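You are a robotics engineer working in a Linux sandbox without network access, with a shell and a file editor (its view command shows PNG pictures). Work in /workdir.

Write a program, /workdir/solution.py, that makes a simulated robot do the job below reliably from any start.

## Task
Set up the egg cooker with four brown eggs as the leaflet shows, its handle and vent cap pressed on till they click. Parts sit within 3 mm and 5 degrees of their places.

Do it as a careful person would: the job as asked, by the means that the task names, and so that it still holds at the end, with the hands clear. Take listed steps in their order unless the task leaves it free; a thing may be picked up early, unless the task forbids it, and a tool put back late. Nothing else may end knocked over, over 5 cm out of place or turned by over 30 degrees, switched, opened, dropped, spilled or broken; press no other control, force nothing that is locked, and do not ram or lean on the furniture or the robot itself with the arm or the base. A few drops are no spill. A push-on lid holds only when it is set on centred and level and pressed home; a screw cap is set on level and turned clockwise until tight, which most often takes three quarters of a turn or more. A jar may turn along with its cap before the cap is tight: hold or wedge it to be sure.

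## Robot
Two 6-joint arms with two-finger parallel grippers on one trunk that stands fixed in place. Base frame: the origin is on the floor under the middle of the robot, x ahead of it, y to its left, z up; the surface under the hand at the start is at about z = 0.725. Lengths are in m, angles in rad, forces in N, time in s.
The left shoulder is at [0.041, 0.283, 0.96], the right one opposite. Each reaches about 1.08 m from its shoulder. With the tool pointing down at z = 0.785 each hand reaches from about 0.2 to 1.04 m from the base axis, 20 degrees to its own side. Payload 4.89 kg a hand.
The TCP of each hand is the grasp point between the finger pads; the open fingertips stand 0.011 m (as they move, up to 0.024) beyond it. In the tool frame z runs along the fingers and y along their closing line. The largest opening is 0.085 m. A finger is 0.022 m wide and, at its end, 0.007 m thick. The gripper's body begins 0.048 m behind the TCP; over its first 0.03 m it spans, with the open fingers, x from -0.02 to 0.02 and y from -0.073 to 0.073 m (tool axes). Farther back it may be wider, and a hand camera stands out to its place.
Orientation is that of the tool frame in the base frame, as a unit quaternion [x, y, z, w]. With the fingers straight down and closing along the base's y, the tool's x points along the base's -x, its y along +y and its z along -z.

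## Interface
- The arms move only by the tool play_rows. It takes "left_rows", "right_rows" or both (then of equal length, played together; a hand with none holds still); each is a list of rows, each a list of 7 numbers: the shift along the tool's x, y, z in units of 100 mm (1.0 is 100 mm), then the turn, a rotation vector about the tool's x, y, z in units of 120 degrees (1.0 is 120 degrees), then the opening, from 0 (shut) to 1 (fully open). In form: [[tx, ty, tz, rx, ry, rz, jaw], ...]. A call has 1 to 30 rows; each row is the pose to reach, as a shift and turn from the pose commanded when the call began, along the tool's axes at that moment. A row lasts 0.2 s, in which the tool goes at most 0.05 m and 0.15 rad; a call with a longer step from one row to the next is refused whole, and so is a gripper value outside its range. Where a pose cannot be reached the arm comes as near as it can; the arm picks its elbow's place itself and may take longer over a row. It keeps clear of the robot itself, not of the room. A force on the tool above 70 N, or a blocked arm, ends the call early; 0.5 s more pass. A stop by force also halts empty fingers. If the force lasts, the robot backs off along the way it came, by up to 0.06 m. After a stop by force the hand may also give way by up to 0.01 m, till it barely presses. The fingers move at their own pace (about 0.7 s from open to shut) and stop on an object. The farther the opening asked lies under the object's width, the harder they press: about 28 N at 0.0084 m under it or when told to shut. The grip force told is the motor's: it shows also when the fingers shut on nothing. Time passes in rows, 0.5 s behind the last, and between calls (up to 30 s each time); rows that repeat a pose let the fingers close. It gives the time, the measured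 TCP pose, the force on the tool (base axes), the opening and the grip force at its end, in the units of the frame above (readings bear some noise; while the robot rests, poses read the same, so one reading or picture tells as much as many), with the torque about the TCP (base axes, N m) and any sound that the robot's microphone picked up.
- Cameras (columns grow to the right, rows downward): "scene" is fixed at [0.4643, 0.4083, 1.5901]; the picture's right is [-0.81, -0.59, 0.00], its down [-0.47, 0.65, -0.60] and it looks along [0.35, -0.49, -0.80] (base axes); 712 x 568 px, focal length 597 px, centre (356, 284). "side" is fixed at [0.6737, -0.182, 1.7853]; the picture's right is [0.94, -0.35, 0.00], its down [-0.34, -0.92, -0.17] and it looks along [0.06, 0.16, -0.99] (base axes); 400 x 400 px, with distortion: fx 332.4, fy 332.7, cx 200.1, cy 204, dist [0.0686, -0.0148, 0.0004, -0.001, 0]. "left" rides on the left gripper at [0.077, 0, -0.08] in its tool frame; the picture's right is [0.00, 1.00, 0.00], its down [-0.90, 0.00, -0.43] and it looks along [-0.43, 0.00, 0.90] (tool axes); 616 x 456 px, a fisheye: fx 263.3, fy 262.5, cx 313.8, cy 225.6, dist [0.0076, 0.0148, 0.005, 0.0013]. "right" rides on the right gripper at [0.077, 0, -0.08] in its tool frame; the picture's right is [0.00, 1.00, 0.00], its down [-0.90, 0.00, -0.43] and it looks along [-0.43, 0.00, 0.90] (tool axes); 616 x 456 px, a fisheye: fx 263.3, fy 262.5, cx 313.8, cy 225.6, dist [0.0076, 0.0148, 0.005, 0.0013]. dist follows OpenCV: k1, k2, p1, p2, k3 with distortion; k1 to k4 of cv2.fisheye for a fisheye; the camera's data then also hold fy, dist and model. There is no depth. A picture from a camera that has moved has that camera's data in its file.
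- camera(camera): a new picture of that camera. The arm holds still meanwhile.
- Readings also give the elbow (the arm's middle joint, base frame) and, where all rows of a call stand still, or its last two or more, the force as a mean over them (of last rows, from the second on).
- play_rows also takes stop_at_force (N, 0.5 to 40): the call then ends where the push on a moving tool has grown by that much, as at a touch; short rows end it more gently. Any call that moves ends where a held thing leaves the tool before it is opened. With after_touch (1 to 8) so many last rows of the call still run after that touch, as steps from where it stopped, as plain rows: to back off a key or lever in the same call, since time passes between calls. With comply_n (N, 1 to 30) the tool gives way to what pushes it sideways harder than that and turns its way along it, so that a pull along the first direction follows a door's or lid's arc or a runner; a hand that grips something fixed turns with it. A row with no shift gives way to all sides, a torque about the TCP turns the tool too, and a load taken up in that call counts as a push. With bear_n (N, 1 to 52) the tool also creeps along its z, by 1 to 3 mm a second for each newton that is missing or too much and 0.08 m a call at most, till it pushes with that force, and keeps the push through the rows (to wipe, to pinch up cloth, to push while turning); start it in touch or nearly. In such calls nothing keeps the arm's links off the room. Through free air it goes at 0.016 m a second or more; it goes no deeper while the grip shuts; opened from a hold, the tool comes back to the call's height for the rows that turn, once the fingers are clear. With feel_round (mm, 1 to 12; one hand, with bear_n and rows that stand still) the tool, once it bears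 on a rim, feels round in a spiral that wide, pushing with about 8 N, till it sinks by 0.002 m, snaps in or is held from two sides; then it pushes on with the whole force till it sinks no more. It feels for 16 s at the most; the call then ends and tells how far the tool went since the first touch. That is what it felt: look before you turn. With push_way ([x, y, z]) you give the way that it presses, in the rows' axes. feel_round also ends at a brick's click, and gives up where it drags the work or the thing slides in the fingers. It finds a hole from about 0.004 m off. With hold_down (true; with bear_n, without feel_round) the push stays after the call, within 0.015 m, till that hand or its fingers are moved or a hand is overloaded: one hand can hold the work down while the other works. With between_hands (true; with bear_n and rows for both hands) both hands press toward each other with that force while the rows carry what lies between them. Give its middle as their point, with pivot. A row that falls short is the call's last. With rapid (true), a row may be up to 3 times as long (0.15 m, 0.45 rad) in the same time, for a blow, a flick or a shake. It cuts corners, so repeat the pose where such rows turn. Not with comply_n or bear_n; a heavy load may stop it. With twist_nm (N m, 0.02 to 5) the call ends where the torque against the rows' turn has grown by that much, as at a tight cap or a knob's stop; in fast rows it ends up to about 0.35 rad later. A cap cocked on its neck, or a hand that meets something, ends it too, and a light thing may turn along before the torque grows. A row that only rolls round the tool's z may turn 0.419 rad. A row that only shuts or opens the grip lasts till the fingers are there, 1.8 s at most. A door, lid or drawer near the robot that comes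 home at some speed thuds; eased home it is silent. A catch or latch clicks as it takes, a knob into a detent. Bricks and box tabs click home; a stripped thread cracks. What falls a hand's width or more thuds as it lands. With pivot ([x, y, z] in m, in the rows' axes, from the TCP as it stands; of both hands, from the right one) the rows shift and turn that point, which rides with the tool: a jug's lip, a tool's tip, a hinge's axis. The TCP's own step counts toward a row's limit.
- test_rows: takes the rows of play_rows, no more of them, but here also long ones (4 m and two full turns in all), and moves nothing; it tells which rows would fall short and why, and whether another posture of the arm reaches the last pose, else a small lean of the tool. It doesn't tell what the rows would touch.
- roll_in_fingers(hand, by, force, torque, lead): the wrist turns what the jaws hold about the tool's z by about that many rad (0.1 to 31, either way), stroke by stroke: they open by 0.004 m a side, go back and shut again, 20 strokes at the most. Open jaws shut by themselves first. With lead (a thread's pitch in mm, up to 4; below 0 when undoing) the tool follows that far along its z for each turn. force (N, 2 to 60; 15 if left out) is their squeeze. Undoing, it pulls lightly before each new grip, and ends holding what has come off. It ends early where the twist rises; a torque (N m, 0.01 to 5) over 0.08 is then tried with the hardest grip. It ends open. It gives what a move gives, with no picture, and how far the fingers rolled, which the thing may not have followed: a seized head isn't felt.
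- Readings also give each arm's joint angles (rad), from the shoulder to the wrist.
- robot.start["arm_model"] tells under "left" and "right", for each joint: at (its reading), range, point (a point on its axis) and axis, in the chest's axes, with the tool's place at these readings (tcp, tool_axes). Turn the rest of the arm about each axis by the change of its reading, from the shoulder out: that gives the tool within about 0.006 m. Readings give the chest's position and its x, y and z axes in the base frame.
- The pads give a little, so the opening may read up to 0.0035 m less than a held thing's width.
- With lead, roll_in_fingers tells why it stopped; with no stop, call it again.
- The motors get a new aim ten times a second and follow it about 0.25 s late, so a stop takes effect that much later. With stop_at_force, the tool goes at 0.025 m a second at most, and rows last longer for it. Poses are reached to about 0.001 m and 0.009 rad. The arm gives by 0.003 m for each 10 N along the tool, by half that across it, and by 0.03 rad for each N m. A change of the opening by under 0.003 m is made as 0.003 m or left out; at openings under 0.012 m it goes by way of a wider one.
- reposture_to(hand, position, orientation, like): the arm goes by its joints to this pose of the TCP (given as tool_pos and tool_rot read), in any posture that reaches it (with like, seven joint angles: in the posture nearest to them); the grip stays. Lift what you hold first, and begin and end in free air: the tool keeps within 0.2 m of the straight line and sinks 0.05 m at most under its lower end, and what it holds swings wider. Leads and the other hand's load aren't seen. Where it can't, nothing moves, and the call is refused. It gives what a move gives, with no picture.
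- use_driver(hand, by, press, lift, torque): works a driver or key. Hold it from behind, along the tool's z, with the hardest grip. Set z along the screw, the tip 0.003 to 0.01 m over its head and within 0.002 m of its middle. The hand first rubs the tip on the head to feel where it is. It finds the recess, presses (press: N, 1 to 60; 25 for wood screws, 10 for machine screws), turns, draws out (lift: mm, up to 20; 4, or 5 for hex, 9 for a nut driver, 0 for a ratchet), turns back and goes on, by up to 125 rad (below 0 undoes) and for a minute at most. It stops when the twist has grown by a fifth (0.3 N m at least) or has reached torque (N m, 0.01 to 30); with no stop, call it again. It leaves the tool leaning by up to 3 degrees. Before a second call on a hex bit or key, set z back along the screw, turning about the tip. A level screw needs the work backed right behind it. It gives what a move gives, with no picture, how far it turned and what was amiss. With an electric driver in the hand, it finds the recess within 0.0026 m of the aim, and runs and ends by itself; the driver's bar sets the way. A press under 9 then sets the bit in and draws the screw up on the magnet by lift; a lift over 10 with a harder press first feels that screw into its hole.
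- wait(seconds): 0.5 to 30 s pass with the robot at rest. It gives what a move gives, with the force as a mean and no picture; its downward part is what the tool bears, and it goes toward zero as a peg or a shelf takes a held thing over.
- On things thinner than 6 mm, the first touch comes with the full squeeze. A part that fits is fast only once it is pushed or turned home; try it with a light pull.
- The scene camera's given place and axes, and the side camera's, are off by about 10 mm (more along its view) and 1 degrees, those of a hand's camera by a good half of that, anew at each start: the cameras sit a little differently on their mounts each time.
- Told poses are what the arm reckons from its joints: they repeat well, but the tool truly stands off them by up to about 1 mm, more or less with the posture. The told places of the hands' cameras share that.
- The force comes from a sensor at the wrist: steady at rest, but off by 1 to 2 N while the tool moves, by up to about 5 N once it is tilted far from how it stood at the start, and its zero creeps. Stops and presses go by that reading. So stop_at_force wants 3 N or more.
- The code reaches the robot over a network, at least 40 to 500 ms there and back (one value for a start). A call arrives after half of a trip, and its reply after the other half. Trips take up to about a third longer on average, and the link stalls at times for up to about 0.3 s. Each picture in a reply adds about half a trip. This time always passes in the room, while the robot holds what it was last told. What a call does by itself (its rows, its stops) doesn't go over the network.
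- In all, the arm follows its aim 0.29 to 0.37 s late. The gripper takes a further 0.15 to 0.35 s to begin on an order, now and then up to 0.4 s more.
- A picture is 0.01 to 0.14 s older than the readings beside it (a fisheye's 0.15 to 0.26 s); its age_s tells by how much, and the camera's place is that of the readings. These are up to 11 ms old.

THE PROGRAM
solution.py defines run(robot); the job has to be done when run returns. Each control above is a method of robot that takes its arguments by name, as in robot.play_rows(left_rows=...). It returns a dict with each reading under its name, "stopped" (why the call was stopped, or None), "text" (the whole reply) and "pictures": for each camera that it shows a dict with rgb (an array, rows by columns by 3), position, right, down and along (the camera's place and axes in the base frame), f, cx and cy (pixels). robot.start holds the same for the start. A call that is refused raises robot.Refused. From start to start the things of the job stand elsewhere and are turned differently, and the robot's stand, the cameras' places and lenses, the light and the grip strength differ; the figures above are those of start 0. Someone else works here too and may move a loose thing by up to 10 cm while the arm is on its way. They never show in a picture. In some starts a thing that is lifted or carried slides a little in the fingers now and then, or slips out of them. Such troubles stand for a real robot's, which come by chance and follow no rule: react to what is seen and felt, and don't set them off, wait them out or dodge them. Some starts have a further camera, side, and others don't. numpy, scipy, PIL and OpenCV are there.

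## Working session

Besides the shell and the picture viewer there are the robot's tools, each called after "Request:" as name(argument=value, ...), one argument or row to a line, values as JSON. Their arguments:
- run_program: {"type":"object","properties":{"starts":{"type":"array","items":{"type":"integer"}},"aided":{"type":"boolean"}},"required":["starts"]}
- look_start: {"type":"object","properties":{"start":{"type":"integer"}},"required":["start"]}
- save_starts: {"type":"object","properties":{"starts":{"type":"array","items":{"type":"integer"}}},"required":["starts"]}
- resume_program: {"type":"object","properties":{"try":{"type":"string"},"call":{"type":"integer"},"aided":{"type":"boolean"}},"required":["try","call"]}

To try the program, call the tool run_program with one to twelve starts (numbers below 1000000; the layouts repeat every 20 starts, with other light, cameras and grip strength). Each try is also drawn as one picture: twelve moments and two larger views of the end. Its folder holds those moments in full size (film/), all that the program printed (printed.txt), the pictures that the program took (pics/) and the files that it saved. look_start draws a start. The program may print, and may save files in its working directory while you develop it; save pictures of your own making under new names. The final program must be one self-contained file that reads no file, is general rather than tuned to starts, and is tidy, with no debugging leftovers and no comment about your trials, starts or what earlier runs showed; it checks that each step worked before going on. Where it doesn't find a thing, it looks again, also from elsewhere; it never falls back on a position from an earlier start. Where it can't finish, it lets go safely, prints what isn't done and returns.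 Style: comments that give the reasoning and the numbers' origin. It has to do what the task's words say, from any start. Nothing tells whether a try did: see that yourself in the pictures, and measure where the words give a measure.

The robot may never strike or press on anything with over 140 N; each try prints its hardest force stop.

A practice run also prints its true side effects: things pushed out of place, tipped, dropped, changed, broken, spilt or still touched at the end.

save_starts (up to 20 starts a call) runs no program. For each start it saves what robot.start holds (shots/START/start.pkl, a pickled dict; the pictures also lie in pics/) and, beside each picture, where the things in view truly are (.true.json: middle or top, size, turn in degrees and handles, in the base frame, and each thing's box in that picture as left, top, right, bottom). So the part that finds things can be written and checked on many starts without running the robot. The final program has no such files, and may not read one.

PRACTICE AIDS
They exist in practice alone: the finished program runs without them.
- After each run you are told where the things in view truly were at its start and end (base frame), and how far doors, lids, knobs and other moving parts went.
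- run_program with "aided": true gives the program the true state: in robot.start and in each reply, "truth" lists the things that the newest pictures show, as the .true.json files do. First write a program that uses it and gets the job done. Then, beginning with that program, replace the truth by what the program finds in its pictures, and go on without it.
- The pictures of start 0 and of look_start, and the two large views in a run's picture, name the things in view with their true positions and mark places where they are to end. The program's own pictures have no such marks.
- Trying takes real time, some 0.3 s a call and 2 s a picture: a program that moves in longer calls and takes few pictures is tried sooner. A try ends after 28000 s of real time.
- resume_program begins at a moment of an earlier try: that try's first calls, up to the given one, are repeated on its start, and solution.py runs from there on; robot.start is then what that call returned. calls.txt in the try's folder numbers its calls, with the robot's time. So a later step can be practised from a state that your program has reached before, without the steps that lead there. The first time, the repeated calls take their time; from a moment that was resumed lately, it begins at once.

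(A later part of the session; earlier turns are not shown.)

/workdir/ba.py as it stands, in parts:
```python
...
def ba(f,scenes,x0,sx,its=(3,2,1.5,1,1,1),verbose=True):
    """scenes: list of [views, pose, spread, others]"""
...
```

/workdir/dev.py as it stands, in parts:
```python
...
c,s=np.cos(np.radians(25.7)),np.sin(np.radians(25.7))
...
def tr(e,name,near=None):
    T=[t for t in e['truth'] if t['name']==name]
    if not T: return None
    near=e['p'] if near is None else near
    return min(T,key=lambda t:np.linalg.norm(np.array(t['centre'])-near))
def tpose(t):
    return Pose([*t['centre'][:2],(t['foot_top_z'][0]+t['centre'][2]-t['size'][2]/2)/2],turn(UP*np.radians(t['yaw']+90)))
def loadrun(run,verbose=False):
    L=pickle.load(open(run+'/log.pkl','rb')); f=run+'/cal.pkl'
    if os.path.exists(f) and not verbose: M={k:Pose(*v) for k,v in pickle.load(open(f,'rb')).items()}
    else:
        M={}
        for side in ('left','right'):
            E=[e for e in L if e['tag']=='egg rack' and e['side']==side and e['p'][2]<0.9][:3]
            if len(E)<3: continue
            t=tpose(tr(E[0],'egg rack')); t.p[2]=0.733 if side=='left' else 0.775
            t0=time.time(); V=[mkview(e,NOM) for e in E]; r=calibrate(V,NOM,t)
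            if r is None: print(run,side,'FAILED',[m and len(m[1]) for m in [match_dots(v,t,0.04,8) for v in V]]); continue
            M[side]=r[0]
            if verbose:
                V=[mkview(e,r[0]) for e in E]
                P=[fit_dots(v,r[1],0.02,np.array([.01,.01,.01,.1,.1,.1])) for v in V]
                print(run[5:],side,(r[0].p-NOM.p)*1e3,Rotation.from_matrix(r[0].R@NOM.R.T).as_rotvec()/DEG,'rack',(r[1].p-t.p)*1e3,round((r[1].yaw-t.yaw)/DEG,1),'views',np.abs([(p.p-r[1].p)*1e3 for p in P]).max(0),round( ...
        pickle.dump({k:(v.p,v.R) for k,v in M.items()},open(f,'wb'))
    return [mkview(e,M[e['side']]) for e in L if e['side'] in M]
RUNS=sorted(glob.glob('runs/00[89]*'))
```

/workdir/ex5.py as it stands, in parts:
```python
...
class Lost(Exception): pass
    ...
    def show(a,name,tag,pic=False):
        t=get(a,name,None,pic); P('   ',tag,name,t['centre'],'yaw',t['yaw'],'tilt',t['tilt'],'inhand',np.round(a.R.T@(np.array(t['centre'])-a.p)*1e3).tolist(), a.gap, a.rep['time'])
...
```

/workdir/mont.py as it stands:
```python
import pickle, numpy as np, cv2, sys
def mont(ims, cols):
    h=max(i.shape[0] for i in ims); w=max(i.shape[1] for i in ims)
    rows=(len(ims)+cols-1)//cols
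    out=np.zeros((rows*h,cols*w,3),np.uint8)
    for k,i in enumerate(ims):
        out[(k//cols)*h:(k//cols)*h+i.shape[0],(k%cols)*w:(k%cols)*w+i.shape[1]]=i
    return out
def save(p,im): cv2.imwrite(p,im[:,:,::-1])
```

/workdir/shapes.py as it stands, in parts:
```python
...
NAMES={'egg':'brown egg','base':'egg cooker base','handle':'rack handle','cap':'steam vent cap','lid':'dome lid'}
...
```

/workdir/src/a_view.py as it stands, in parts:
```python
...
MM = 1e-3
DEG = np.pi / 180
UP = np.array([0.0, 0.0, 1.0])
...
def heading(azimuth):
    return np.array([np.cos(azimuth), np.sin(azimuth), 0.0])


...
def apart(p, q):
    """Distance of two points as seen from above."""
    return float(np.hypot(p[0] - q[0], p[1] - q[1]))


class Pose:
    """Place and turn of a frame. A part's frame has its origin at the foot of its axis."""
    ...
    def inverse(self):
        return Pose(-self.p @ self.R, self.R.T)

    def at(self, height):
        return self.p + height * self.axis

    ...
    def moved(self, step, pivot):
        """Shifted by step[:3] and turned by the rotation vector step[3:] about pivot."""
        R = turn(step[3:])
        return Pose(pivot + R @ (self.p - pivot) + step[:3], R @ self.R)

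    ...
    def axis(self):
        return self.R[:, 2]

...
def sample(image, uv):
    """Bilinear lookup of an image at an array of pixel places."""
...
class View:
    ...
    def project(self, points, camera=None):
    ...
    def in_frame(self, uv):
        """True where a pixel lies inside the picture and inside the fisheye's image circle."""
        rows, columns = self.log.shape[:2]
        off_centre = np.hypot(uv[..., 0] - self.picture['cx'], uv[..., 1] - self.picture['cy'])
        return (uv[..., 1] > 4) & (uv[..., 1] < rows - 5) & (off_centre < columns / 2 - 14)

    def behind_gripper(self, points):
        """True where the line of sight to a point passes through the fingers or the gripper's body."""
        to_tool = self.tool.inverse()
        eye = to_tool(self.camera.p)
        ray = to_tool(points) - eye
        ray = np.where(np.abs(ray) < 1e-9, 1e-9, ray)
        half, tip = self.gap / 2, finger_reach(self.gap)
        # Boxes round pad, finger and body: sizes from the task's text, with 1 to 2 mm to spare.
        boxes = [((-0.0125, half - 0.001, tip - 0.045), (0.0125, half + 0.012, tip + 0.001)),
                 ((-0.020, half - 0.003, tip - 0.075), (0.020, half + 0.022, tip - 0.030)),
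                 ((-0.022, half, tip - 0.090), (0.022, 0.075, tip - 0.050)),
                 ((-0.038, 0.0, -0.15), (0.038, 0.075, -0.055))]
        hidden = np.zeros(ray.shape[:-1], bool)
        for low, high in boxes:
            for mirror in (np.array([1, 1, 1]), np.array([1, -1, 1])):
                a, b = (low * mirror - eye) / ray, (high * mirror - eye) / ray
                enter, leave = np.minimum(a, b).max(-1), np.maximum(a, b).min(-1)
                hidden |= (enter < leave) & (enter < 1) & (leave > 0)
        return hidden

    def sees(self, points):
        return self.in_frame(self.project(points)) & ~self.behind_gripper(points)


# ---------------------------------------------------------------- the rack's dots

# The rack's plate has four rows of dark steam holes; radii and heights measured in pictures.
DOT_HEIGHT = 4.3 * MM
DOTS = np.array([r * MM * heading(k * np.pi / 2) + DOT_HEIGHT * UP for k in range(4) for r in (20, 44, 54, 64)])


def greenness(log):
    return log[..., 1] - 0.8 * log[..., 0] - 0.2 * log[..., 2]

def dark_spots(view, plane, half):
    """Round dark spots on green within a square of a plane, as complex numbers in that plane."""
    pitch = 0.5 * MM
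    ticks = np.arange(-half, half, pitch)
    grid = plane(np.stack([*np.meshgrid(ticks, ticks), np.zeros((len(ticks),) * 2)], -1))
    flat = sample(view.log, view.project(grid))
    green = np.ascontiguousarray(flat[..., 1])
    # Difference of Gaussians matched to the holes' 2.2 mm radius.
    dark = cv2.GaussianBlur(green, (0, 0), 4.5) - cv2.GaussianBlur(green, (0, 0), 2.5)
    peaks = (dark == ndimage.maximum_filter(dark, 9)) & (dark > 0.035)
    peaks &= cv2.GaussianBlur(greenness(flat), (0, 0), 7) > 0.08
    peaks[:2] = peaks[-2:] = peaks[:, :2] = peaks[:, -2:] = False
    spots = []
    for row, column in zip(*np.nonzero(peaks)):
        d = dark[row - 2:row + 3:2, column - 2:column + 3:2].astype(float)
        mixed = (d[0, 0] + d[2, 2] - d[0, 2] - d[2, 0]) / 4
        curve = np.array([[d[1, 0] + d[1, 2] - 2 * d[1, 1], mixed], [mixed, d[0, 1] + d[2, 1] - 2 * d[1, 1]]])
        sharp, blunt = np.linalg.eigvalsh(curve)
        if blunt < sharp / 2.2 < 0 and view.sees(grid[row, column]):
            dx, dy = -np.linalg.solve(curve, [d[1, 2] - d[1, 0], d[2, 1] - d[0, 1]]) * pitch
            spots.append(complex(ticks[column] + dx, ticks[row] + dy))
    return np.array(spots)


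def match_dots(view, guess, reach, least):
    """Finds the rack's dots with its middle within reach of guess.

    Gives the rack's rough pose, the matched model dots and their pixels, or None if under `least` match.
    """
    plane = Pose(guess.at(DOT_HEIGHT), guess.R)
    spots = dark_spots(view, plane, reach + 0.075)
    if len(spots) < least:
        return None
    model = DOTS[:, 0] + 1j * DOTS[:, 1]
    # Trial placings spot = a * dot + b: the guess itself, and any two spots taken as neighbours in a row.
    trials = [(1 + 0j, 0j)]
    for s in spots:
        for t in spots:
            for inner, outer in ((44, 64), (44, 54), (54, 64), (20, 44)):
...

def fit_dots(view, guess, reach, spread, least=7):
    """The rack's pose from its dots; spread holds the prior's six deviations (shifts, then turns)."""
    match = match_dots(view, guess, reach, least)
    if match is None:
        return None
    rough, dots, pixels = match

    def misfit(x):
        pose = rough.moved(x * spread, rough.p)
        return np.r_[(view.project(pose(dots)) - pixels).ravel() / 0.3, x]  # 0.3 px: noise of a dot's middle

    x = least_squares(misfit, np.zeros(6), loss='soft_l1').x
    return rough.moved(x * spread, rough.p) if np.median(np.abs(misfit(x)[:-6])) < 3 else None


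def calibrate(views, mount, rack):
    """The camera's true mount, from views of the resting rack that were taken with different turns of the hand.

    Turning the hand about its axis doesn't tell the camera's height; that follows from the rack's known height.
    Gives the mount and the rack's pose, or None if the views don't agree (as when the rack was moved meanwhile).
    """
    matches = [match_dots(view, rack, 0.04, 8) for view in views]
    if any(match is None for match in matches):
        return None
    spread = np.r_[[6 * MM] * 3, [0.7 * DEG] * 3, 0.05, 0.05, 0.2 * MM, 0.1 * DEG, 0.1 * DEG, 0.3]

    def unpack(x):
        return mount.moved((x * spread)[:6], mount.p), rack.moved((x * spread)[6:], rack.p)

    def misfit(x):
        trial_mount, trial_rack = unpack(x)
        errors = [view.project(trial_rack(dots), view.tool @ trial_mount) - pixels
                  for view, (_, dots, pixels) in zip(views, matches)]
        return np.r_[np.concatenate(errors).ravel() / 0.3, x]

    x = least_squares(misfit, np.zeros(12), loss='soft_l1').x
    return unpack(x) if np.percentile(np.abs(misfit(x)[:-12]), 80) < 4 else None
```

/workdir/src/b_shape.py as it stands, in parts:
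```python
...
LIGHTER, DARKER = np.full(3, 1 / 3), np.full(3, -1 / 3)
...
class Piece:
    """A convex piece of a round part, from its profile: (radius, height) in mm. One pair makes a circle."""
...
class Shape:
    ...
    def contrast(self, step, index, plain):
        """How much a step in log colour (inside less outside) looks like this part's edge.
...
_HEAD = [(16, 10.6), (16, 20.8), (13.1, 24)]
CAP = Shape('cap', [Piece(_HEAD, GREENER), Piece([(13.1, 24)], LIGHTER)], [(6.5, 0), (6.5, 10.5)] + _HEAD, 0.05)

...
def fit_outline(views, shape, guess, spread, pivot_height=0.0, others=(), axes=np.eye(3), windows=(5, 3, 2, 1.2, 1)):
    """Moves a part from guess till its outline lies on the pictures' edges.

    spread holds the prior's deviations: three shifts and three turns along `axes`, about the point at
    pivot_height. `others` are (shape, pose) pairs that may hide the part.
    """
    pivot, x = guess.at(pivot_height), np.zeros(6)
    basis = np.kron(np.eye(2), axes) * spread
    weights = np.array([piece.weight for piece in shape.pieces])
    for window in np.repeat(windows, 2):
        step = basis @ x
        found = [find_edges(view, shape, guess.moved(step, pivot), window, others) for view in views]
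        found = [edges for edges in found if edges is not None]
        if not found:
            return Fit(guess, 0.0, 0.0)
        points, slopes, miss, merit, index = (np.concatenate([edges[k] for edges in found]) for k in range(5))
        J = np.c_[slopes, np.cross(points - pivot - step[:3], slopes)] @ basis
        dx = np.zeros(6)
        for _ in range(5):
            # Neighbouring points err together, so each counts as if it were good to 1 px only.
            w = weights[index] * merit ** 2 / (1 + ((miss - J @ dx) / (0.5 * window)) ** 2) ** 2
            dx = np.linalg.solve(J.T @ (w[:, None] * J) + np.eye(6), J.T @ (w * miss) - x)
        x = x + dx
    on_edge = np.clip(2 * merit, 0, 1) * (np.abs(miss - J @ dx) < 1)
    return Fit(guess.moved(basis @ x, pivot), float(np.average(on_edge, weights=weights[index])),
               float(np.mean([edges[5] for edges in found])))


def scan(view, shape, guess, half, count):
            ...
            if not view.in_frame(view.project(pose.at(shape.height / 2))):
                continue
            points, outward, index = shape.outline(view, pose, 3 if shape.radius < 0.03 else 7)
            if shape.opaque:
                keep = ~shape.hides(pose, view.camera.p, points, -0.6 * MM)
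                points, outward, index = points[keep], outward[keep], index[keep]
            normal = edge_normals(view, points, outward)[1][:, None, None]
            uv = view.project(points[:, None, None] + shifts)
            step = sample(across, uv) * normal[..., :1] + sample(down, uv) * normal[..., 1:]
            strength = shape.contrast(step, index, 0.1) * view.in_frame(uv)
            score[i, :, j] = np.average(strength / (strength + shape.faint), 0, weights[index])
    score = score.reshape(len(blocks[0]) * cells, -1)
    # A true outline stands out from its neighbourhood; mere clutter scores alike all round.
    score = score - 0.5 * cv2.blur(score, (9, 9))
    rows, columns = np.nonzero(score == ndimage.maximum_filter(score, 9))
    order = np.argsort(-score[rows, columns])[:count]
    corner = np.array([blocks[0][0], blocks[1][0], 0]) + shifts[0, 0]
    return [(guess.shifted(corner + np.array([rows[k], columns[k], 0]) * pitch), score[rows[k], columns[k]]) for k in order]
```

```bash
cd /workdir && python3 - <<'E'
s=open('src/b_shape.py').read()
s=s.replace('''            step = sample(across, uv) * normal[..., :1] + sample(down, uv) * normal[..., 1:]
            strength = shape.contrast(step, index, 0.1) * view.in_frame(uv)
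            score[i, :, j] = np.average(strength / (strength + shape.faint), 0, weights[index])
''','''            du, dv = sample(across, uv), sample(down, uv)
            right_way = shape.contrast(du * normal[..., :1] + dv * normal[..., 1:], index, 0.1)
            crosswise = shape.contrast(dv * normal[..., :1] - du * normal[..., 1:], index, 0.1)
            # Grain and print have edges every way; only those that run along the outline count.
            merit = (right_way - crosswise) / (right_way + crosswise + shape.faint)
            score[i, :, j] = np.average(merit * sample(clear, uv / 4), 0, weights[index])
''')
s=s.replace('''    # A true outline stands out from its neighbourhood; mere clutter scores alike all round.
    score = score - 0.5 * cv2.blur(score, (9, 9))
''','')
s=s.replace('''    weights = np.array([piece.weight for piece in shape.pieces])
    # The outline changes''','''    weights = np.array([piece.weight for piece in shape.pieces])
    clear = view.clear_map(4)
    # The outline changes''')
s=s.replace("Piece([(13.1, 24)], LIGHTER)]","Piece([(13.1, 24)], LIGHTER, 0.4)]")
open('src/b_shape.py','w').write(s)
s=open('src/a_view.py').read()
s=s.replace('''~self.behind_gripper(points)
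''','''~self.behind_gripper(points)

    def clear_map(self, every):
        """1 at every so-manieth pixel that shows the room rather than the gripper or the black border."""
        pic = self.picture
        v, u = np.mgrid[:self.log.shape[0]:every, :self.log.shape[1]:every]
        x, y = (u - pic['cx']) / pic['f'], (v - pic['cy']) / pic['fy']
        angle = np.hypot(x, y)  # near enough for a mask: the distortion is under 3 %
        rays = np.stack([x * np.sinc(angle / np.pi), y * np.sinc(angle / np.pi), np.cos(angle)], -1)
        return cv2.erode(self.sees(self.camera(rays)).astype(np.float32), np.ones((3, 3)))
''')
open('src/a_view.py','w').write(s)
E
(python3 t5.py lid egg > o1.txt 2>&1 &  python3 t5.py handle cap > o2.txt 2>&1; wait); cat o1.txt o2.txt | grep -v err; python3 - <<'E'
from shapes import *
V=loadrun('runs/009_start24'); ims=[]
for i in (0,13,14):
    v=V[i]; im=v.picture['rgb'].copy(); m=cv2.resize(v.clear_map(4),None,fx=4,fy=4)[:456,:616]; im[...,0]=np.where(m<0.5,np.minimum(im[...,0].astype(int)+70,255),im[...,0]); ims.append(im); print(tr(v.e,'rack handle'))
save('v/show.png',mont(ims,3))
E
```

```text
lid far t 2.1
    true score 0.39 0.41 0.47 0.49 0.52 0.43 0.55 0.45 0.54 0.46 0.42 0.42 0.37 0.47 0.43 0.37 0.58 0.48 0.38 0.49 0.55 0.54
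   false score 0.28 0.41 0.31 0.21 0.21 0.26 0.25 0.25 0.24 0.24 0.29 0.28 0.28 0.26 0.21 0.28 0.24 0.28 0.25 0.20 0.25 0.26
      true sup 0.24 0.30 0.41 0.81 0.88 0.44 0.87 0.63 0.92 0.88 0.51 0.84 0.51 0.85 0.41 0.54 0.89 0.39 0.27 0.86 0.87 0.91
     false sup 0.54 0.43 0.50 0.43 0.40 0.49 0.49 0.49 0.52 0.50 0.58 0.48 0.55 0.50 0.55 0.53 0.51 0.43 0.54 0.57 0.49 0.52
lid near t 1.9
    true score 0.48 0.45 0.47 0.43 0.46 0.52 0.45 0.45 0.51 0.51 0.50 0.42 0.51 0.51 0.44 0.52 0.48 0.42 0.46 0.46 0.43
   false score 0.36 0.23 0.32 0.31 0.27 0.31 0.32 0.27 0.28 0.28 0.33 0.32 0.23 0.32 0.29 0.29 0.32 0.26 0.32 0.29 0.27
      true sup 0.67 0.74 0.76 0.63 0.75 0.78 0.72 0.75 0.80 0.84 0.65 0.68 0.86 0.71 0.70 0.79 0.80 0.59 0.78 0.76 0.76
     false sup 0.53 0.53 0.43 0.36 0.52 0.48 0.59 0.51 0.40 0.57 0.51 0.45 0.44 0.58 0.51 0.48 0.53 0.62 0.48 0.57 0.51
egg far t 1.5
    true score 0.00 0.38 0.59 0.00 0.38 0.00 0.00 0.00 0.00 0.36 0.66 0.00 0.41 0.00 0.34 0.27 0.58 0.28 0.00 0.00 0.00 0.00
   false score 0.23 0.26 0.24 0.30 0.22 0.26 0.25 0.25 0.26 0.21 0.25 0.25 0.24 0.24 0.26 0.24 0.26 0.27 0.29 0.25 0.24 0.25
      true sup 0.00 0.77 0.97 0.00 0.96 0.00 0.00 0.00 0.00 0.96 0.97 0.00 0.96 0.00 0.90 0.82 0.97 0.84 0.00 0.00 0.00 0.00
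     false sup 0.46 0.44 0.45 0.31 0.50 0.36 0.37 0.37 0.44 0.37 0.37 0.41 0.43 0.52 0.34 0.39 0.35 0.38 0.54 0.40 0.49 0.39
egg near t 1.5
    true score 0.80 0.79 0.79 0.79 0.79 0.79 0.78 0.78 0.80 0.82 0.78 0.81 0.78 0.80 0.81 0.79 0.81 0.80 0.79 0.80 0.80 0.79
   false score 0.22 0.24 0.24 0.26 0.26 0.22 0.22 0.21 0.22 0.22 0.30 0.22 0.21 0.22 0.26 0.25 0.22 0.21 0.24 0.25 0.22 0.23
      true sup 0.88 0.94 0.88 0.77 1.00 0.81 0.90 0.90 0.94 0.98 1.00 0.92 0.88 0.88 0.82 0.95 0.96 0.80 0.90 0.94 0.94 0.92
     false sup 0.58 0.31 0.49 0.37 0.42 0.35 0.35 0.28 0.48 0.48 0.41 0.33 0.34 0.59 0.47 0.32 0.37 0.35 0.42 0.39 0.37 0.48
handle far t 2.2
    true score 0.52 0.51 0.54 0.50 0.47 0.52 0.53 0.48 0.54 0.26 0.52 0.50 0.43 0.51 0.56 0.43 0.54 0.55 0.23 0.51 0.53 0.51
   false score 0.25 0.23 0.20 0.24 0.23 0.25 0.25 0.27 0.25 0.24 0.26 0.22 0.21 0.24 0.24 0.23 0.23 0.25 0.23 0.24 0.25 0.26
      true sup 0.58 0.60 0.69 0.61 0.68 0.74 0.73 0.65 0.62 0.45 0.77 0.66 0.66 0.70 0.68 0.60 0.71 0.63 0.40 0.73 0.73 0.65
     false sup 0.38 0.36 0.44 0.43 0.31 0.54 0.60 0.39 0.40 0.36 0.47 0.42 0.33 0.41 0.46 0.42 0.41 0.43 0.45 0.57 0.60 0.32
handle near t 2.4
    true score 0.56 0.58 0.54 0.52 0.48 0.60 0.56 0.48 0.54 0.56 0.60 0.54 0.52 0.57 0.61 0.42 0.63 0.58 0.28 0.61 0.52 0.54
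   false score 0.26 0.22 0.22 0.24 0.22 0.23 0.24 0.21 0.23 0.30 0.28 0.27 0.21 0.21 0.22 0.21 0.24 0.23 0.24 0.20 0.22 0.22
      true sup 0.84 0.77 0.79 0.76 0.76 0.90 0.82 0.73 0.86 0.86 0.84 0.79 0.82 0.80 0.86 0.78 0.86 0.84 0.58 0.90 0.79 0.84
     false sup 0.43 0.40 0.36 0.46 0.45 0.45 0.56 0.39 0.44 0.51 0.35 0.42 0.39 0.42 0.38 0.38 0.37 0.40 0.39 0.37 0.45 0.44
cap far t 1.4
    true score 0.77 0.76 0.75 0.79 0.78 0.76 0.80 0.76 0.76 0.78 0.77 0.74 0.71 0.77 0.77 0.74 0.79 0.75 0.46 0.79 0.80 0.76
   false score 0.38 0.39 0.36 0.35 0.35 0.35 0.35 0.33 0.35 0.35 0.34 0.35 0.35 0.34 0.36 0.34 0.34 0.37 0.36 0.37 0.35 0.34
      true sup 0.59 0.64 0.82 0.50 0.81 0.84 0.77 0.83 0.85 0.78 0.87 0.72 0.83 0.73 0.84 0.71 0.86 0.74 0.63 0.55 0.77 0.74
     false sup 0.58 0.51 0.45 0.39 0.41 0.39 0.61 0.51 0.60 0.49 0.47 0.40 0.39 0.51 0.37 0.55 0.46 0.34 0.61 0.48 0.61 0.60
cap near t 1.6
    true score 0.76 0.75 0.77 0.74 0.77 0.78 0.73 0.72 0.73 0.76 0.75 0.74 0.77 0.73 0.76 0.75 0.75 0.76
   false score 0.37 0.30 0.29 0.26 0.30 0.27 0.28 0.27 0.28 0.29 0.29 0.28 0.27 0.31 0.27 0.28 0.27 0.30
      true sup 0.59 0.56 0.50 0.59 0.65 0.79 0.83 0.70 0.64 0.66 0.60 0.68 0.61 0.72 0.73 0.47 0.75 0.64
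     false sup 0.44 0.40 0.39 0.36 0.45 0.36 0.39 0.52 0.37 0.47 0.34 0.41 0.44 0.36 0.37 0.40 0.42 0.42
{'name': 'rack handle', 'centre': [0.66, -0.284, 0.769], 'size': [0.019, 0.019, 0.068], 'yaw': -96.0, 'tilt': 0, 'foot_top_z': [0.735, 0.803]}
{'name': 'rack handle', 'centre': [0.66, -0.284, 0.769], 'size': [0.019, 0.019, 0.068], 'yaw': -96.0, 'tilt': 0, 'foot_top_z': [0.735, 0.803]}
{'name': 'rack handle', 'centre': [0.66, -0.284, 0.769], 'size': [0.019, 0.019, 0.068], 'yaw': -96.0, 'tilt': 0, 'foot_top_z': [0.735, 0.803]}
```

View /workdir/v/show.png

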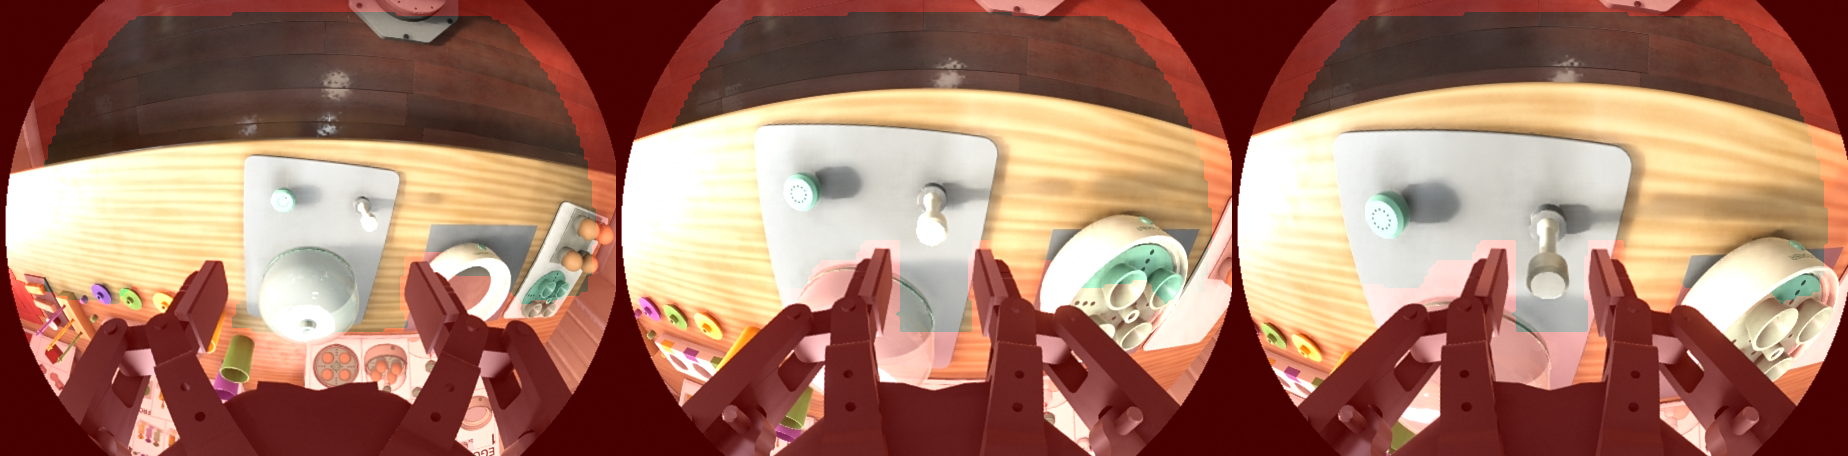

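```bash
cd /workdir && sed -i 's/((-0.038, 0.0, -0.15), (0.038, 0.075, -0.055))/((-0.022, 0.0, -0.15), (0.022, 0.075, -0.046))/' src/a_view.py && cat > t6.py <<'E'
from shapes import *
SH={'base':(BASE,0.725),'rack':(RACK,0.733),'egg':(EGG,0.738),'handle':(HANDLE,0.735),'lid':(LID,0.733),'cap':(CAP,0.733)}
NAMES['rack']='egg rack'
STAND=np.array([3e-3,3e-3,2e-4,1e-4,1e-4,1e-4])
for n in sys.argv[1:]:
    s,z=SH[n]; rows=[]
    for run in RUNS:
        V=loadrun(run)
        for i,v in enumerate(V):
            if v.e['tag']!='pre '+NAMES[n] or i+2>=len(V) or V[i+2].e['tag']!='over': continue
            t=tpose(tr(v.e,NAMES[n])); t.p[2]=z
            if apart(t.p,v.tool.p)>0.005: continue
            if n=='rack': pre=fit_dots(v,t,0.01,np.array([2e-3,2e-3,2e-4,1e-4,1e-4,0.05]),5)
            else: pre=fit_outline([v],s,t,STAND).pose
            rel=v.tool.inverse()@pre; rel.p[1]=0
            for w in V[i+1:i+3]:
                g=w.tool@rel; sp=np.array([3e-3,0.6e-3,3e-3,0.5*DEG,5*DEG,1e-4]); h=s.height-0.01 if n!='egg' else 0.032
                if n=='rack':
                    r=fit_dots(w,g,0.01,np.array([3e-3,3e-3,3e-3,3*DEG,3*DEG,0.1]),5); r=Fit(r,1,1) if r else Fit(g,0,0)
                else: r=fit_outline([w],s,g,sp,h,axes=w.tool.R)
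                q=w.tool.inverse()@r.pose; tt=tr(w.e,NAMES[n])
                rows.append([*((q.at(h)-rel.at(h))*1e3),*((q.p-rel.p)*1e3)[[0,2]],*((q.axis-rel.axis)[:2]/DEG),r.support,r.seen,tt['tilt'],*((r.pose.at(s.height/2)-tt['centre'])*1e3)])
                if abs(np.array(rows[-1][:7])).max()>3 or r.support<0.4: print(run,i,np.array(rows[-1]))
    rows=np.array(rows); print(n,len(rows),'grip dxyz, foot dx dz, tilt xy, sup, seen, truetilt, err vs truth')
    for q in (5,25,50,75,95): print('  ',q,np.percentile(rows,q,axis=0))
E
(python3 t6.py rack lid handle cap > o1.txt 2>&1 &  python3 t6.py egg > o2.txt 2>&1; wait); cat o1.txt; tail -40 o2.txt
```

```text
rack 44 grip dxyz, foot dx dz, tilt xy, sup, seen, truetilt, err vs truth
   5 [-0.04 -0.16 -0.68 -0.07 -0.68 -0.3  -0.25  1.    1.    0.   -0.77 -0.76 -0.37]
   25 [ 0.04 -0.08 -0.2   0.04 -0.2  -0.15 -0.02  1.    1.    0.   -0.38 -0.11 -0.02]
   50 [ 0.11  0.11 -0.09  0.12 -0.09 -0.06  0.1   1.    1.    0.   -0.06  0.13  0.22]
   75 [ 0.15  0.31  0.27  0.17  0.27 -0.    0.24  1.    1.    1.    0.22  0.38  0.58]
   95 [0.28 0.52 0.62 0.23 0.62 0.47 0.46 1.   1.   1.   0.66 0.98 0.88]
lid 34 grip dxyz, foot dx dz, tilt xy, sup, seen, truetilt, err vs truth
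   5 [-0.25 -0.32 -2.22 -1.52 -2.22 -1.25 -0.64  0.63  0.73  0.   -1.31 -0.88 -0.69]
   25 [ 0.15 -0.07 -1.6  -0.81 -1.6  -0.55 -0.25  0.68  0.74  0.   -0.75 -0.35  0.11]
   50 [ 0.57  0.2  -0.58  1.35 -0.6  -0.16 -0.1   0.73  0.74  0.   -0.24  0.14  0.69]
   75 [ 1.27  0.44 -0.04  2.01 -0.04  0.39  0.06  0.78  0.75  0.    0.82  0.38  1.6 ]
   95 [1.68 0.86 0.75 2.71 0.75 1.03 0.46 0.82 0.75 0.   1.41 1.3  2.32]
handle 44 grip dxyz, foot dx dz, tilt xy, sup, seen, truetilt, err vs truth
   5 [-0.49 -0.42 -1.25 -0.31 -1.25 -0.72 -0.2   0.73  0.57  0.   -0.78 -0.87 -0.96]
   25 [-0.09 -0.28 -0.66  0.17 -0.66 -0.5  -0.14  0.78  0.58  0.    0.04 -0.48 -0.28]
   50 [ 0.13 -0.11  0.01  0.4   0.01 -0.28  0.17  0.82  0.59  0.    0.54 -0.16  0.25]
   75 [0.37 0.06 0.24 0.56 0.24 0.06 0.29 0.86 0.59 1.   0.92 0.25 0.69]
   95 [0.82 0.29 0.79 1.06 0.79 0.42 0.45 0.91 0.61 1.   1.43 0.86 1.34]
cap 34 grip dxyz, foot dx dz, tilt xy, sup, seen, truetilt, err vs truth
   5 [-0.82 -0.39 -0.46 -0.86 -0.47 -0.83 -0.11  0.87  0.8   0.65  0.3  -1.01 -1.41]
   25 [-0.73 -0.15  0.2  -0.75  0.2  -0.29 -0.09  0.91  0.8   1.    0.8  -0.46 -1.05]
   50 [-0.6  -0.04  0.58 -0.58  0.58  0.12 -0.04  0.95  0.81  2.    1.26 -0.15 -0.79]
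   75 [-0.4   0.17  0.83 -0.38  0.82  0.32  0.05  0.96  0.81  2.    1.49  0.14 -0.39]
   95 [-0.17  0.67  1.   -0.2   1.    0.79  0.09  0.98  0.81  2.    1.9   0.93 -0.07]
runs/009_start16 28 [-0.13  0.21  0.73  1.97  0.67 -3.76  0.05  0.97  0.73  0.    1.01  1.25 -1.1 ]
runs/009_start16 32 [-0.05  0.24 -0.24  2.1  -0.32 -3.86  0.01  0.9   0.73  1.    0.84 -0.59  0.15]
runs/009_start19 24 [ 0.35  0.24  3.58  1.22  3.57 -1.55  0.02  0.92  0.71  0.    0.11  0.09 -0.34]
runs/009_start19 24 [ 0.53  0.36  3.36  0.7   3.36 -0.29 -0.01  0.78  0.72  0.   -0.05  1.18 -0.12]
runs/009_start19 28 [-0.13  0.16  0.27  1.7   0.23 -3.28  0.03  0.93  0.73  0.    0.62  0.44 -0.65]
runs/009_start19 32 [-0.41  0.23  0.45  1.33  0.41 -3.11  0.01  0.96  0.73  0.    1.03  0.49 -0.32]
runs/009_start20 24 [-0.16 -0.27  0.81  1.55  0.77 -3.05  0.02  0.94  0.75  0.   -0.04 -0.22 -1.13]
runs/009_start20 28 [-0.38 -0.22  0.48  1.41  0.43 -3.21  0.01  1.    0.75  0.    0.57 -0.07 -0.61]
runs/009_start20 32 [-0.53 -0.23  0.8   1.88  0.71 -4.31 -0.02  0.98  0.74  1.    0.6  -0.33 -1.08]
runs/009_start21 28 [-0.23  0.63  0.54  1.7   0.49 -3.46  0.05  0.92  0.74  0.    0.61 -0.1   0.09]
runs/009_start21 28 [-0.29  0.59  0.51  1.92  0.45 -3.94  0.08  0.96  0.73  0.    0.26 -0.1  -0.48]
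runs/009_start21 32 [-0.46  0.51 -0.31  1.93 -0.38 -4.28  0.1   0.95  0.74  1.    1.22  0.34 -0.69]
runs/009_start22 28 [-0.15  0.16  0.44  1.6   0.4  -3.14  0.01  0.94  0.74  1.    0.08 -0.01 -0.2 ]
runs/009_start22 32 [-0.2   0.37  0.49  2.09  0.41 -4.11  0.02  0.97  0.74  0.   -0.08 -0.58 -1.48]
runs/009_start23 28 [-0.05  0.27  0.3   1.71  0.26 -3.14  0.08  0.96  0.74  0.    0.22  0.86 -0.67]
runs/009_start23 28 [-0.03  0.28  0.23  1.96  0.17 -3.56  0.08  0.97  0.73  0.   -0.12  0.84 -0.29]
runs/009_start23 32 [ 0.12  0.54  0.6   2.03  0.54 -3.43  0.01  0.91  0.72  1.    0.03  0.67 -0.7 ]
runs/009_start24 20 [ 0.55 -0.34 -0.13  2.26 -0.16 -3.06  0.    0.64  0.72  1.   -0.42 -0.9  -0.35]
runs/009_start24 28 [ 0.05 -0.19  0.04  1.86  0.   -3.23  0.01  0.97  0.72  1.    0.11 -0.2  -0.53]
runs/009_start24 28 [ 0.15 -0.15 -0.1   2.07 -0.14 -3.43  0.07  0.94  0.71  1.   -0.11 -0.13 -0.19]
runs/009_start24 32 [-0.03  0.    0.41  1.99  0.36 -3.62 -0.04  0.79  0.72  0.   -0.25 -0.56 -0.58]
runs/009_start24 32 [ 0.38 -0.15 -0.02  2.06 -0.05 -3.01  0.02  0.97  0.72  0.   -0.55 -0.33 -0.06]
runs/009_start25 20 [-0.96 -0.05  1.06  1.09  1.   -3.67  0.06  0.93  0.75  0.    0.11 -0.3  -0.6 ]
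runs/009_start25 24 [-0.1  -0.09  0.68  1.79  0.65 -3.39  0.    0.96  0.75  1.    0.48 -0.03 -0.96]
runs/009_start25 28 [-0.2  -0.05  0.45  1.91  0.39 -3.78 -0.01  0.95  0.76  0.    0.08  0.18 -0.73]
runs/009_start25 28 [-0.1  -0.03  0.32  2.04  0.26 -3.84  0.    0.9   0.76  0.    0.19 -0.19 -1.1 ]
runs/009_start25 32 [ 0.22  0.02  0.31  1.98  0.28 -3.14  0.01  0.93  0.73  0.    0.71 -0.32 -0.29]
runs/009_start25 32 [ 0.24  0.02  0.24  2.49  0.18 -4.02  0.03  0.98  0.72  0.   -0.36 -0.29 -0.82]
runs/009_start4 28 [-0.27 -0.02  0.07  1.56  0.01 -3.28  0.07  0.97  0.71  0.    0.42 -0.77 -0.83]
runs/009_start4 32 [-0.29 -0.21  0.6   1.77  0.53 -3.68  0.05  0.88  0.72  1.   -0.69 -1.06 -0.69]
runs/009_start4 32 [ 0.08 -0.19  0.25  2.18  0.18 -3.76  0.04  0.97  0.71  1.   -0.   -0.94 -0.14]
runs/009_start6 28 [-0.41 -0.23  0.43  1.45  0.38 -3.33 -0.03  0.95  0.72  1.    0.71  0.33 -0.4 ]
runs/009_start6 28 [-0.4  -0.18  0.43  1.68  0.37 -3.73 -0.04  0.95  0.72  1.    1.25  0.42 -0.4 ]
runs/009_start6 32 [-0.54 -0.08  0.58  1.72  0.5  -4.04 -0.03  0.94  0.73  0.    0.13 -0.18 -0.82]
egg 170 grip dxyz, foot dx dz, tilt xy, sup, seen, truetilt, err vs truth
   5 [-0.63 -0.3  -0.13  0.21 -0.16 -4.01 -0.03  0.61  0.71  0.   -0.43 -0.9  -1.28]
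   25 [-0.34 -0.07  0.23  0.87  0.19 -3.32 -0.    0.74  0.72  0.   -0.04 -0.38 -0.79]
   50 [-0.15  0.07  0.41  1.32  0.39 -2.48  0.02  0.9   0.73  0.    0.29  0.02 -0.57]
   75 [ 0.09  0.3   0.57  1.7   0.54 -1.69  0.04  0.95  0.74  1.    0.63  0.51 -0.27]
   95 [ 0.38  0.57  0.88  2.1   0.84 -0.68  0.08  0.98  0.75  1.    1.16  1.19  0.12]
```

```bash
cd /workdir && cat > t7.py <<'E'
from shapes import *
SH={'base':(BASE,0.725),'egg':(EGG,0.738),'handle':(HANDLE,0.735),'lid':(LID,0.733),'cap':(CAP,0.733)}
STAND=np.array([3e-3,3e-3,2e-4,1e-4,1e-4,1e-4])
for n in sys.argv[1:]:
    s,z=SH[n]; rows=[]; tl=[]
    for run in RUNS:
        V=loadrun(run)
        for i,v in enumerate(V):
            if v.e['tag']!='pre '+NAMES[n]: continue
            t=tpose(tr(v.e,NAMES[n])); t.p[2]=z; tl.append(tr(v.e,NAMES[n])['tilt'])
            if apart(t.p,v.tool.p)>0.005: continue
            a=fit_outline([v],s,t,STAND).pose; b=fit_outline([V[i-1]],s,t,STAND).pose; c=fit_outline([V[i-1],v],s,t,STAND*[1,1,20,1,1,1]).pose
            rows.append(np.r_[(a.p-t.p)[:2],(b.p-t.p)[:2],(a.p-b.p)[:2],c.p-t.p]*1e3)
    print(n,len(rows),'pre-truth, above-truth, pre-above, both free z; tilts',np.bincount(tl)); print(np.mean(rows,0)); print(np.std(rows,0))
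E
(python3 t7.py lid handle cap > o1.txt 2>&1 &  python3 t7.py egg > o2.txt 2>&1; wait); cat o1.txt o2.txt; grep -h "cap" runs/009_start2[123]/trace.txt | cut -c1-150
```

```text
lid 19 pre-truth, above-truth, pre-above, both free z; tilts [21]
[ 0.68 -0.07  0.5  -0.05  0.18 -0.02  0.5  -0.08  0.28]
[0.51 0.53 0.54 0.47 0.21 0.31 0.6  0.49 0.51]
handle 22 pre-truth, above-truth, pre-above, both free z; tilts [22]
[ 0.6  -0.15  0.44 -0.24  0.16  0.09  0.52 -0.16  0.1 ]
[0.5  0.41 0.46 0.42 0.26 0.26 0.47 0.41 0.42]
cap 17 pre-truth, above-truth, pre-above, both free z; tilts [18]
[ 0.37 -0.1  -0.29 -0.27  0.66  0.17  0.3  -0.1   0.1 ]
[0.55 0.54 0.4  0.49 0.53 0.67 0.56 0.53 0.24]
egg 86 pre-truth, above-truth, pre-above, both free z; tilts [86]
[ 0.44  0.17  0.18 -0.05  0.26  0.21 -0.22  0.16  0.85]
[0.48 0.51 0.47 0.44 0.48 0.46 0.44 0.52 0.24]
    gripped steam vent cap [0.666, -0.326, 0.745] yaw -97.0 tilt 2 inhand [2.0, 0.0, 22.0] 0.032 211.6
    carry steam vent cap [0.666, -0.326, 0.91] yaw -97.0 tilt 2 inhand [1.0, -1.0, 21.0] 0.032 216.8
    carry steam vent cap [0.784, -0.034, 0.909] yaw -97.0 tilt 2 inhand [1.0, 0.0, 21.0] 0.032 220.0
    carry steam vent cap [0.786, -0.035, 0.901] yaw -97.0 tilt 2 inhand [1.0, 0.0, 22.0] 0.032 221.4
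    touch steam vent cap [0.786, -0.036, 0.893] yaw -97.0 tilt 2 inhand [1.0, -1.0, 21.0] 0.032 224.0
    pressed steam vent cap [0.786, -0.035, 0.891] yaw -97.0 tilt 0 inhand [1.0, 0.0, 21.0] 0.0316 225.8
    placed steam vent cap [0.786, -0.035, 0.891] yaw -97.0 tilt 0 inhand [1.0, 0.0, 54.0] 0.0504 228.9
    gripped steam vent cap [0.667, -0.355, 0.745] yaw -91.0 tilt 2 inhand [0.0, 1.0, 21.0] 0.0321 248.3
    carry steam vent cap [0.666, -0.356, 0.911] yaw -91.0 tilt 2 inhand [1.0, 0.0, 20.0] 0.0321 253.7
    carry steam vent cap [0.767, -0.073, 0.912] yaw -91.0 tilt 2 inhand [1.0, 0.0, 20.0] 0.0321 257.1
    carry steam vent cap [0.767, -0.073, 0.9] yaw -91.0 tilt 2 inhand [0.0, 0.0, 21.0] 0.0321 259.1
    touch steam vent cap [0.767, -0.073, 0.893] yaw -91.0 tilt 2 inhand [1.0, 1.0, 20.0] 0.0321 261.8
    pressed steam vent cap [0.767, -0.073, 0.891] yaw -91.0 tilt 1 inhand [1.0, 0.0, 20.0] 0.0321 263.8
    placed steam vent cap [0.767, -0.073, 0.891] yaw -91.0 tilt 0 inhand [0.0, 1.0, 53.0] 0.0505 267.6
    gripped steam vent cap [0.735, -0.36, 0.745] yaw -89.0 tilt 1 inhand [-0.0, 0.0, 21.0] 0.032 238.1
    carry steam vent cap [0.735, -0.359, 0.911] yaw -89.0 tilt 1 inhand [-0.0, 0.0, 21.0] 0.032 243.4
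    carry steam vent cap [0.774, -0.062, 0.91] yaw -89.0 tilt 1 inhand [0.0, 0.0, 21.0] 0.032 246.6
    carry steam vent cap [0.773, -0.062, 0.901] yaw -89.0 tilt 1 inhand [0.0, 0.0, 21.0] 0.032 248.5
    touch steam vent cap [0.773, -0.062, 0.892] yaw -89.0 tilt 1 inhand [1.0, 0.0, 22.0] 0.032 251.2
    pressed steam vent cap [0.773, -0.062, 0.891] yaw -89.0 tilt 1 inhand [1.0, 1.0, 21.0] 0.032 253.2
    placed steam vent cap [0.773, -0.062, 0.891] yaw -89.0 tilt 0 inhand [-0.0, 1.0, 54.0] 0.0496 257.0
```

```bash
cd /workdir && python3 - <<'E'
s=open('src/a_view.py').read()
s=s.replace('''def dark_spots(view, plane, half):
    """Round dark spots on green within a square of a plane, as complex numbers in that plane."""
    pitch = 0.5 * MM
''','''def dark_spots(view, plane, half, radius):
    """Round dark spots of that radius on green, within a square of a plane, as complex numbers in that plane."""
    pitch = radius / 4.4
''').replace("    # Difference of Gaussians matched to the holes' 2.2 mm radius.\n","    # Difference of Gaussians matched to the spots' radius of 4.4 cells.\n")
s=s.replace("spots = dark_spots(view, plane, reach + 0.075)","spots = dark_spots(view, plane, reach + 0.075, 2.2 * MM)")
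a=s.index("def fit_dots"); b=s.index("def calibrate")
s=s[:a]+'''def match_vents(view, guess):
    """Like match_dots, for the ring of twelve vents on the cap's top; guess has to be good to about 2 mm."""
    plane = Pose(guess.at(VENT_HEIGHT), guess.R)
    spots = dark_spots(view, plane, 2 * VENT_RING, 0.9 * MM)
    middle = 0j
    for tolerance in (3 * MM, 1.2 * MM):
        spots = spots[np.abs(np.abs(spots - middle) - VENT_RING) < tolerance]
        if len(spots) < 8:
            return None
        circle = np.linalg.lstsq(np.c_[2 * spots.real, 2 * spots.imag, np.ones(len(spots))], np.abs(spots) ** 2, rcond=None)
        middle = complex(*circle[0][:2])
    phase = np.angle(np.sum((spots - middle) ** 12)) / 12
    angles = np.round((np.angle(spots - middle) - phase) / (np.pi / 6)) * np.pi / 6 + phase
    vents = np.array([VENT_RING * heading(angle) + VENT_HEIGHT * UP for angle in angles])
    pixels = view.project(plane(np.stack([spots.real, spots.imag, 0 * spots.real], -1)))
    return guess @ Pose([middle.real, middle.imag, 0]), vents, pixels


def fit_dots(view, match, spread):
    """A part's pose from matched dots; spread holds the prior's six deviations (shifts, then turns)."""
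    if match is None:
        return None
    rough, dots, pixels = match
    pivot = rough.at(dots[0, 2])

    def misfit(x):
        pose = rough.moved(x * spread, pivot)
        return np.r_[(view.project(pose(dots)) - pixels).ravel() / 0.25, x]  # 0.25 px: noise of a dot's middle

    x = least_squares(misfit, np.zeros(6), loss='soft_l1').x
    return rough.moved(x * spread, pivot) if np.median(np.abs(misfit(x)[:-6])) < 3 else None


'''+s[b:]
s=s.replace("for r in (20, 44, 54, 64)])\n","for r in (20, 44, 54, 64)])\nVENT_RING, VENT_HEIGHT = 7 * MM, 24.2 * MM\n")
s=s.replace("# ---------------------------------------------------------------- the rack's dots","# ---------------------------------------------------------------- dots")
s=s.replace("dark steam holes; radii and heights measured in pictures.","dark steam holes, the cap's top a ring of twelve; measured in pictures.")
open('src/a_view.py','w').write(s)
s=open('dev.py').read()
s=s.replace("fit_dots(v,r[1],0.02,np.array([.01,.01,.01,.1,.1,.1]))","fit_dots(v,match_dots(v,r[1],0.02,7),np.array([.01,.01,.01,.1,.1,.1]))")
open('dev.py','w').write(s)
E
cat > t8.py <<'E'
from ba import *
import t2
if 'cap' in sys.argv:
  rows=[]
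  for V in t2.O:
    vs=[v for v in V if v.e['tag']==NAMES['cap']]; t=fit_outline(vs,CAP,tpose(tr(vs[0].e,NAMES['cap'])),STAND).pose
    print([None if m is None else (fit_dots(v,m,np.array([.01,.01,.01,1e-4,1e-4,.1])).p-t.p)*1e3 for v in vs for m in [match_vents(v,t)]])
  for run in RUNS:
    V=loadrun(run)
    for i,v in enumerate(V):
        if v.e['tag']=='pre steam vent cap' and i+3<len(V):
            row=[]
            for w in V[i:i+4]:
                t=tpose(tr(w.e,NAMES['cap'])); g=fit_outline([w],CAP,t,STAND*[1,1,5,1,1,1]).pose; m=match_vents(w,g)
                p=fit_dots(w,m,np.array([.005,.005,.005,.1,.1,.1]))
                row+=[*((p.p-t.p)*1e3),*(p.axis[:2]/DEG),len(m[1])] if p else [np.nan]*6
            rows.append(row)
  print(np.isnan(rows).sum(0)[::6]); print(np.nanmean(rows,0).reshape(4,6)); print(np.nanstd(rows,0).reshape(4,6))
if 'egg' in sys.argv:
  SC=[]
  for run in RUNS[::2]:
    V=loadrun(run)
    for i,v in enumerate(V):
        if v.e['tag']=='pre brown egg' and i+2<len(V) and V[i+2].e['tag']=='over' and (i//4)%2==len(SC)//6%2:
            t=tpose(tr(v.e,'brown egg')); t.p[2]=0.7383; pre=fit_outline([V[i-1]],EGG,t,STAND).pose
            SC.append([[V[i-1]],pre,STAND,()])
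            w=V[i+1]; g=w.tool@v.tool.inverse()@pre
            if abs(g.at(0.0285)[2]-tr(w.e,'brown egg')['centre'][2])<0.0012: SC.append([[w],g,np.array([1e-3,1e-3,3e-4,.003,.003,1e-4]),()])
  for V in t2.O:
    vs=[v for v in V if v.e['tag']==NAMES['egg']]; t=tpose(tr(vs[0].e,'brown egg')); t.p[2]=0.7383; SC.append([vs,t,STAND,()])
  x=ba(t2.egg,SC,[21.16,-2.65,57.1,-1,0.3],[2,2,0.3,2,2],its=(2,1.5,1,1,1))
E
(python3 t8.py cap > o1.txt 2>&1 &  python3 t8.py egg > o2.txt 2>&1; wait); cat o1.txt o2.txt
```

```text
[array([-0.15,  0.05,  0.08]), array([-0.2 , -0.05, -0.  ]), array([-0.19, -0.22,  0.12]), array([-0.39, -0.03,  0.09]), None, None, array([-0.46,  0.07,  0.44])]
[array([ 0.49,  0.22, -0.36]), array([-0.3 , -0.13, -0.26]), array([ 0.17, -1.08, -0.1 ]), array([-0.2 ,  0.04, -0.2 ]), None, None, array([-0.61,  0.07,  0.48])]
[0 0 0 0]
[[-0.12 -0.07  0.37  0.09 -0.04 11.82]
 [ 0.07  0.1   0.6   0.2  -0.52 11.65]
 [ 0.11  0.04  0.53  0.21 -0.5  11.71]
 [ 0.05 -0.27  0.51  0.06  0.02 12.  ]]
[[0.63 0.55 0.3  0.25 0.36 0.71]
 [0.48 0.51 0.29 0.3  1.58 1.03]
 [0.62 0.51 0.26 0.29 1.58 0.96]
 [0.58 0.42 0.39 0.32 0.42 0.  ]]
[21.24, -2.45, 57.09, -0.35, -1.43] sup 0.892 0.69 mad 0.244
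[21.24, -2.52, 57.15, -0.27, -1.89] sup 0.902 0.74 mad 0.212
[21.22, -2.61, 57.19, -0.31, -1.9] sup 0.898 0.7 mad 0.207
[21.22, -2.65, 57.19, -0.3, -1.86] sup 0.897 0.7 mad 0.209
[21.21, -2.66, 57.17, -0.3, -1.85] sup 0.897 0.7 mad 0.212
sd [0.04 0.15 0.19 0.24 0.48]
```

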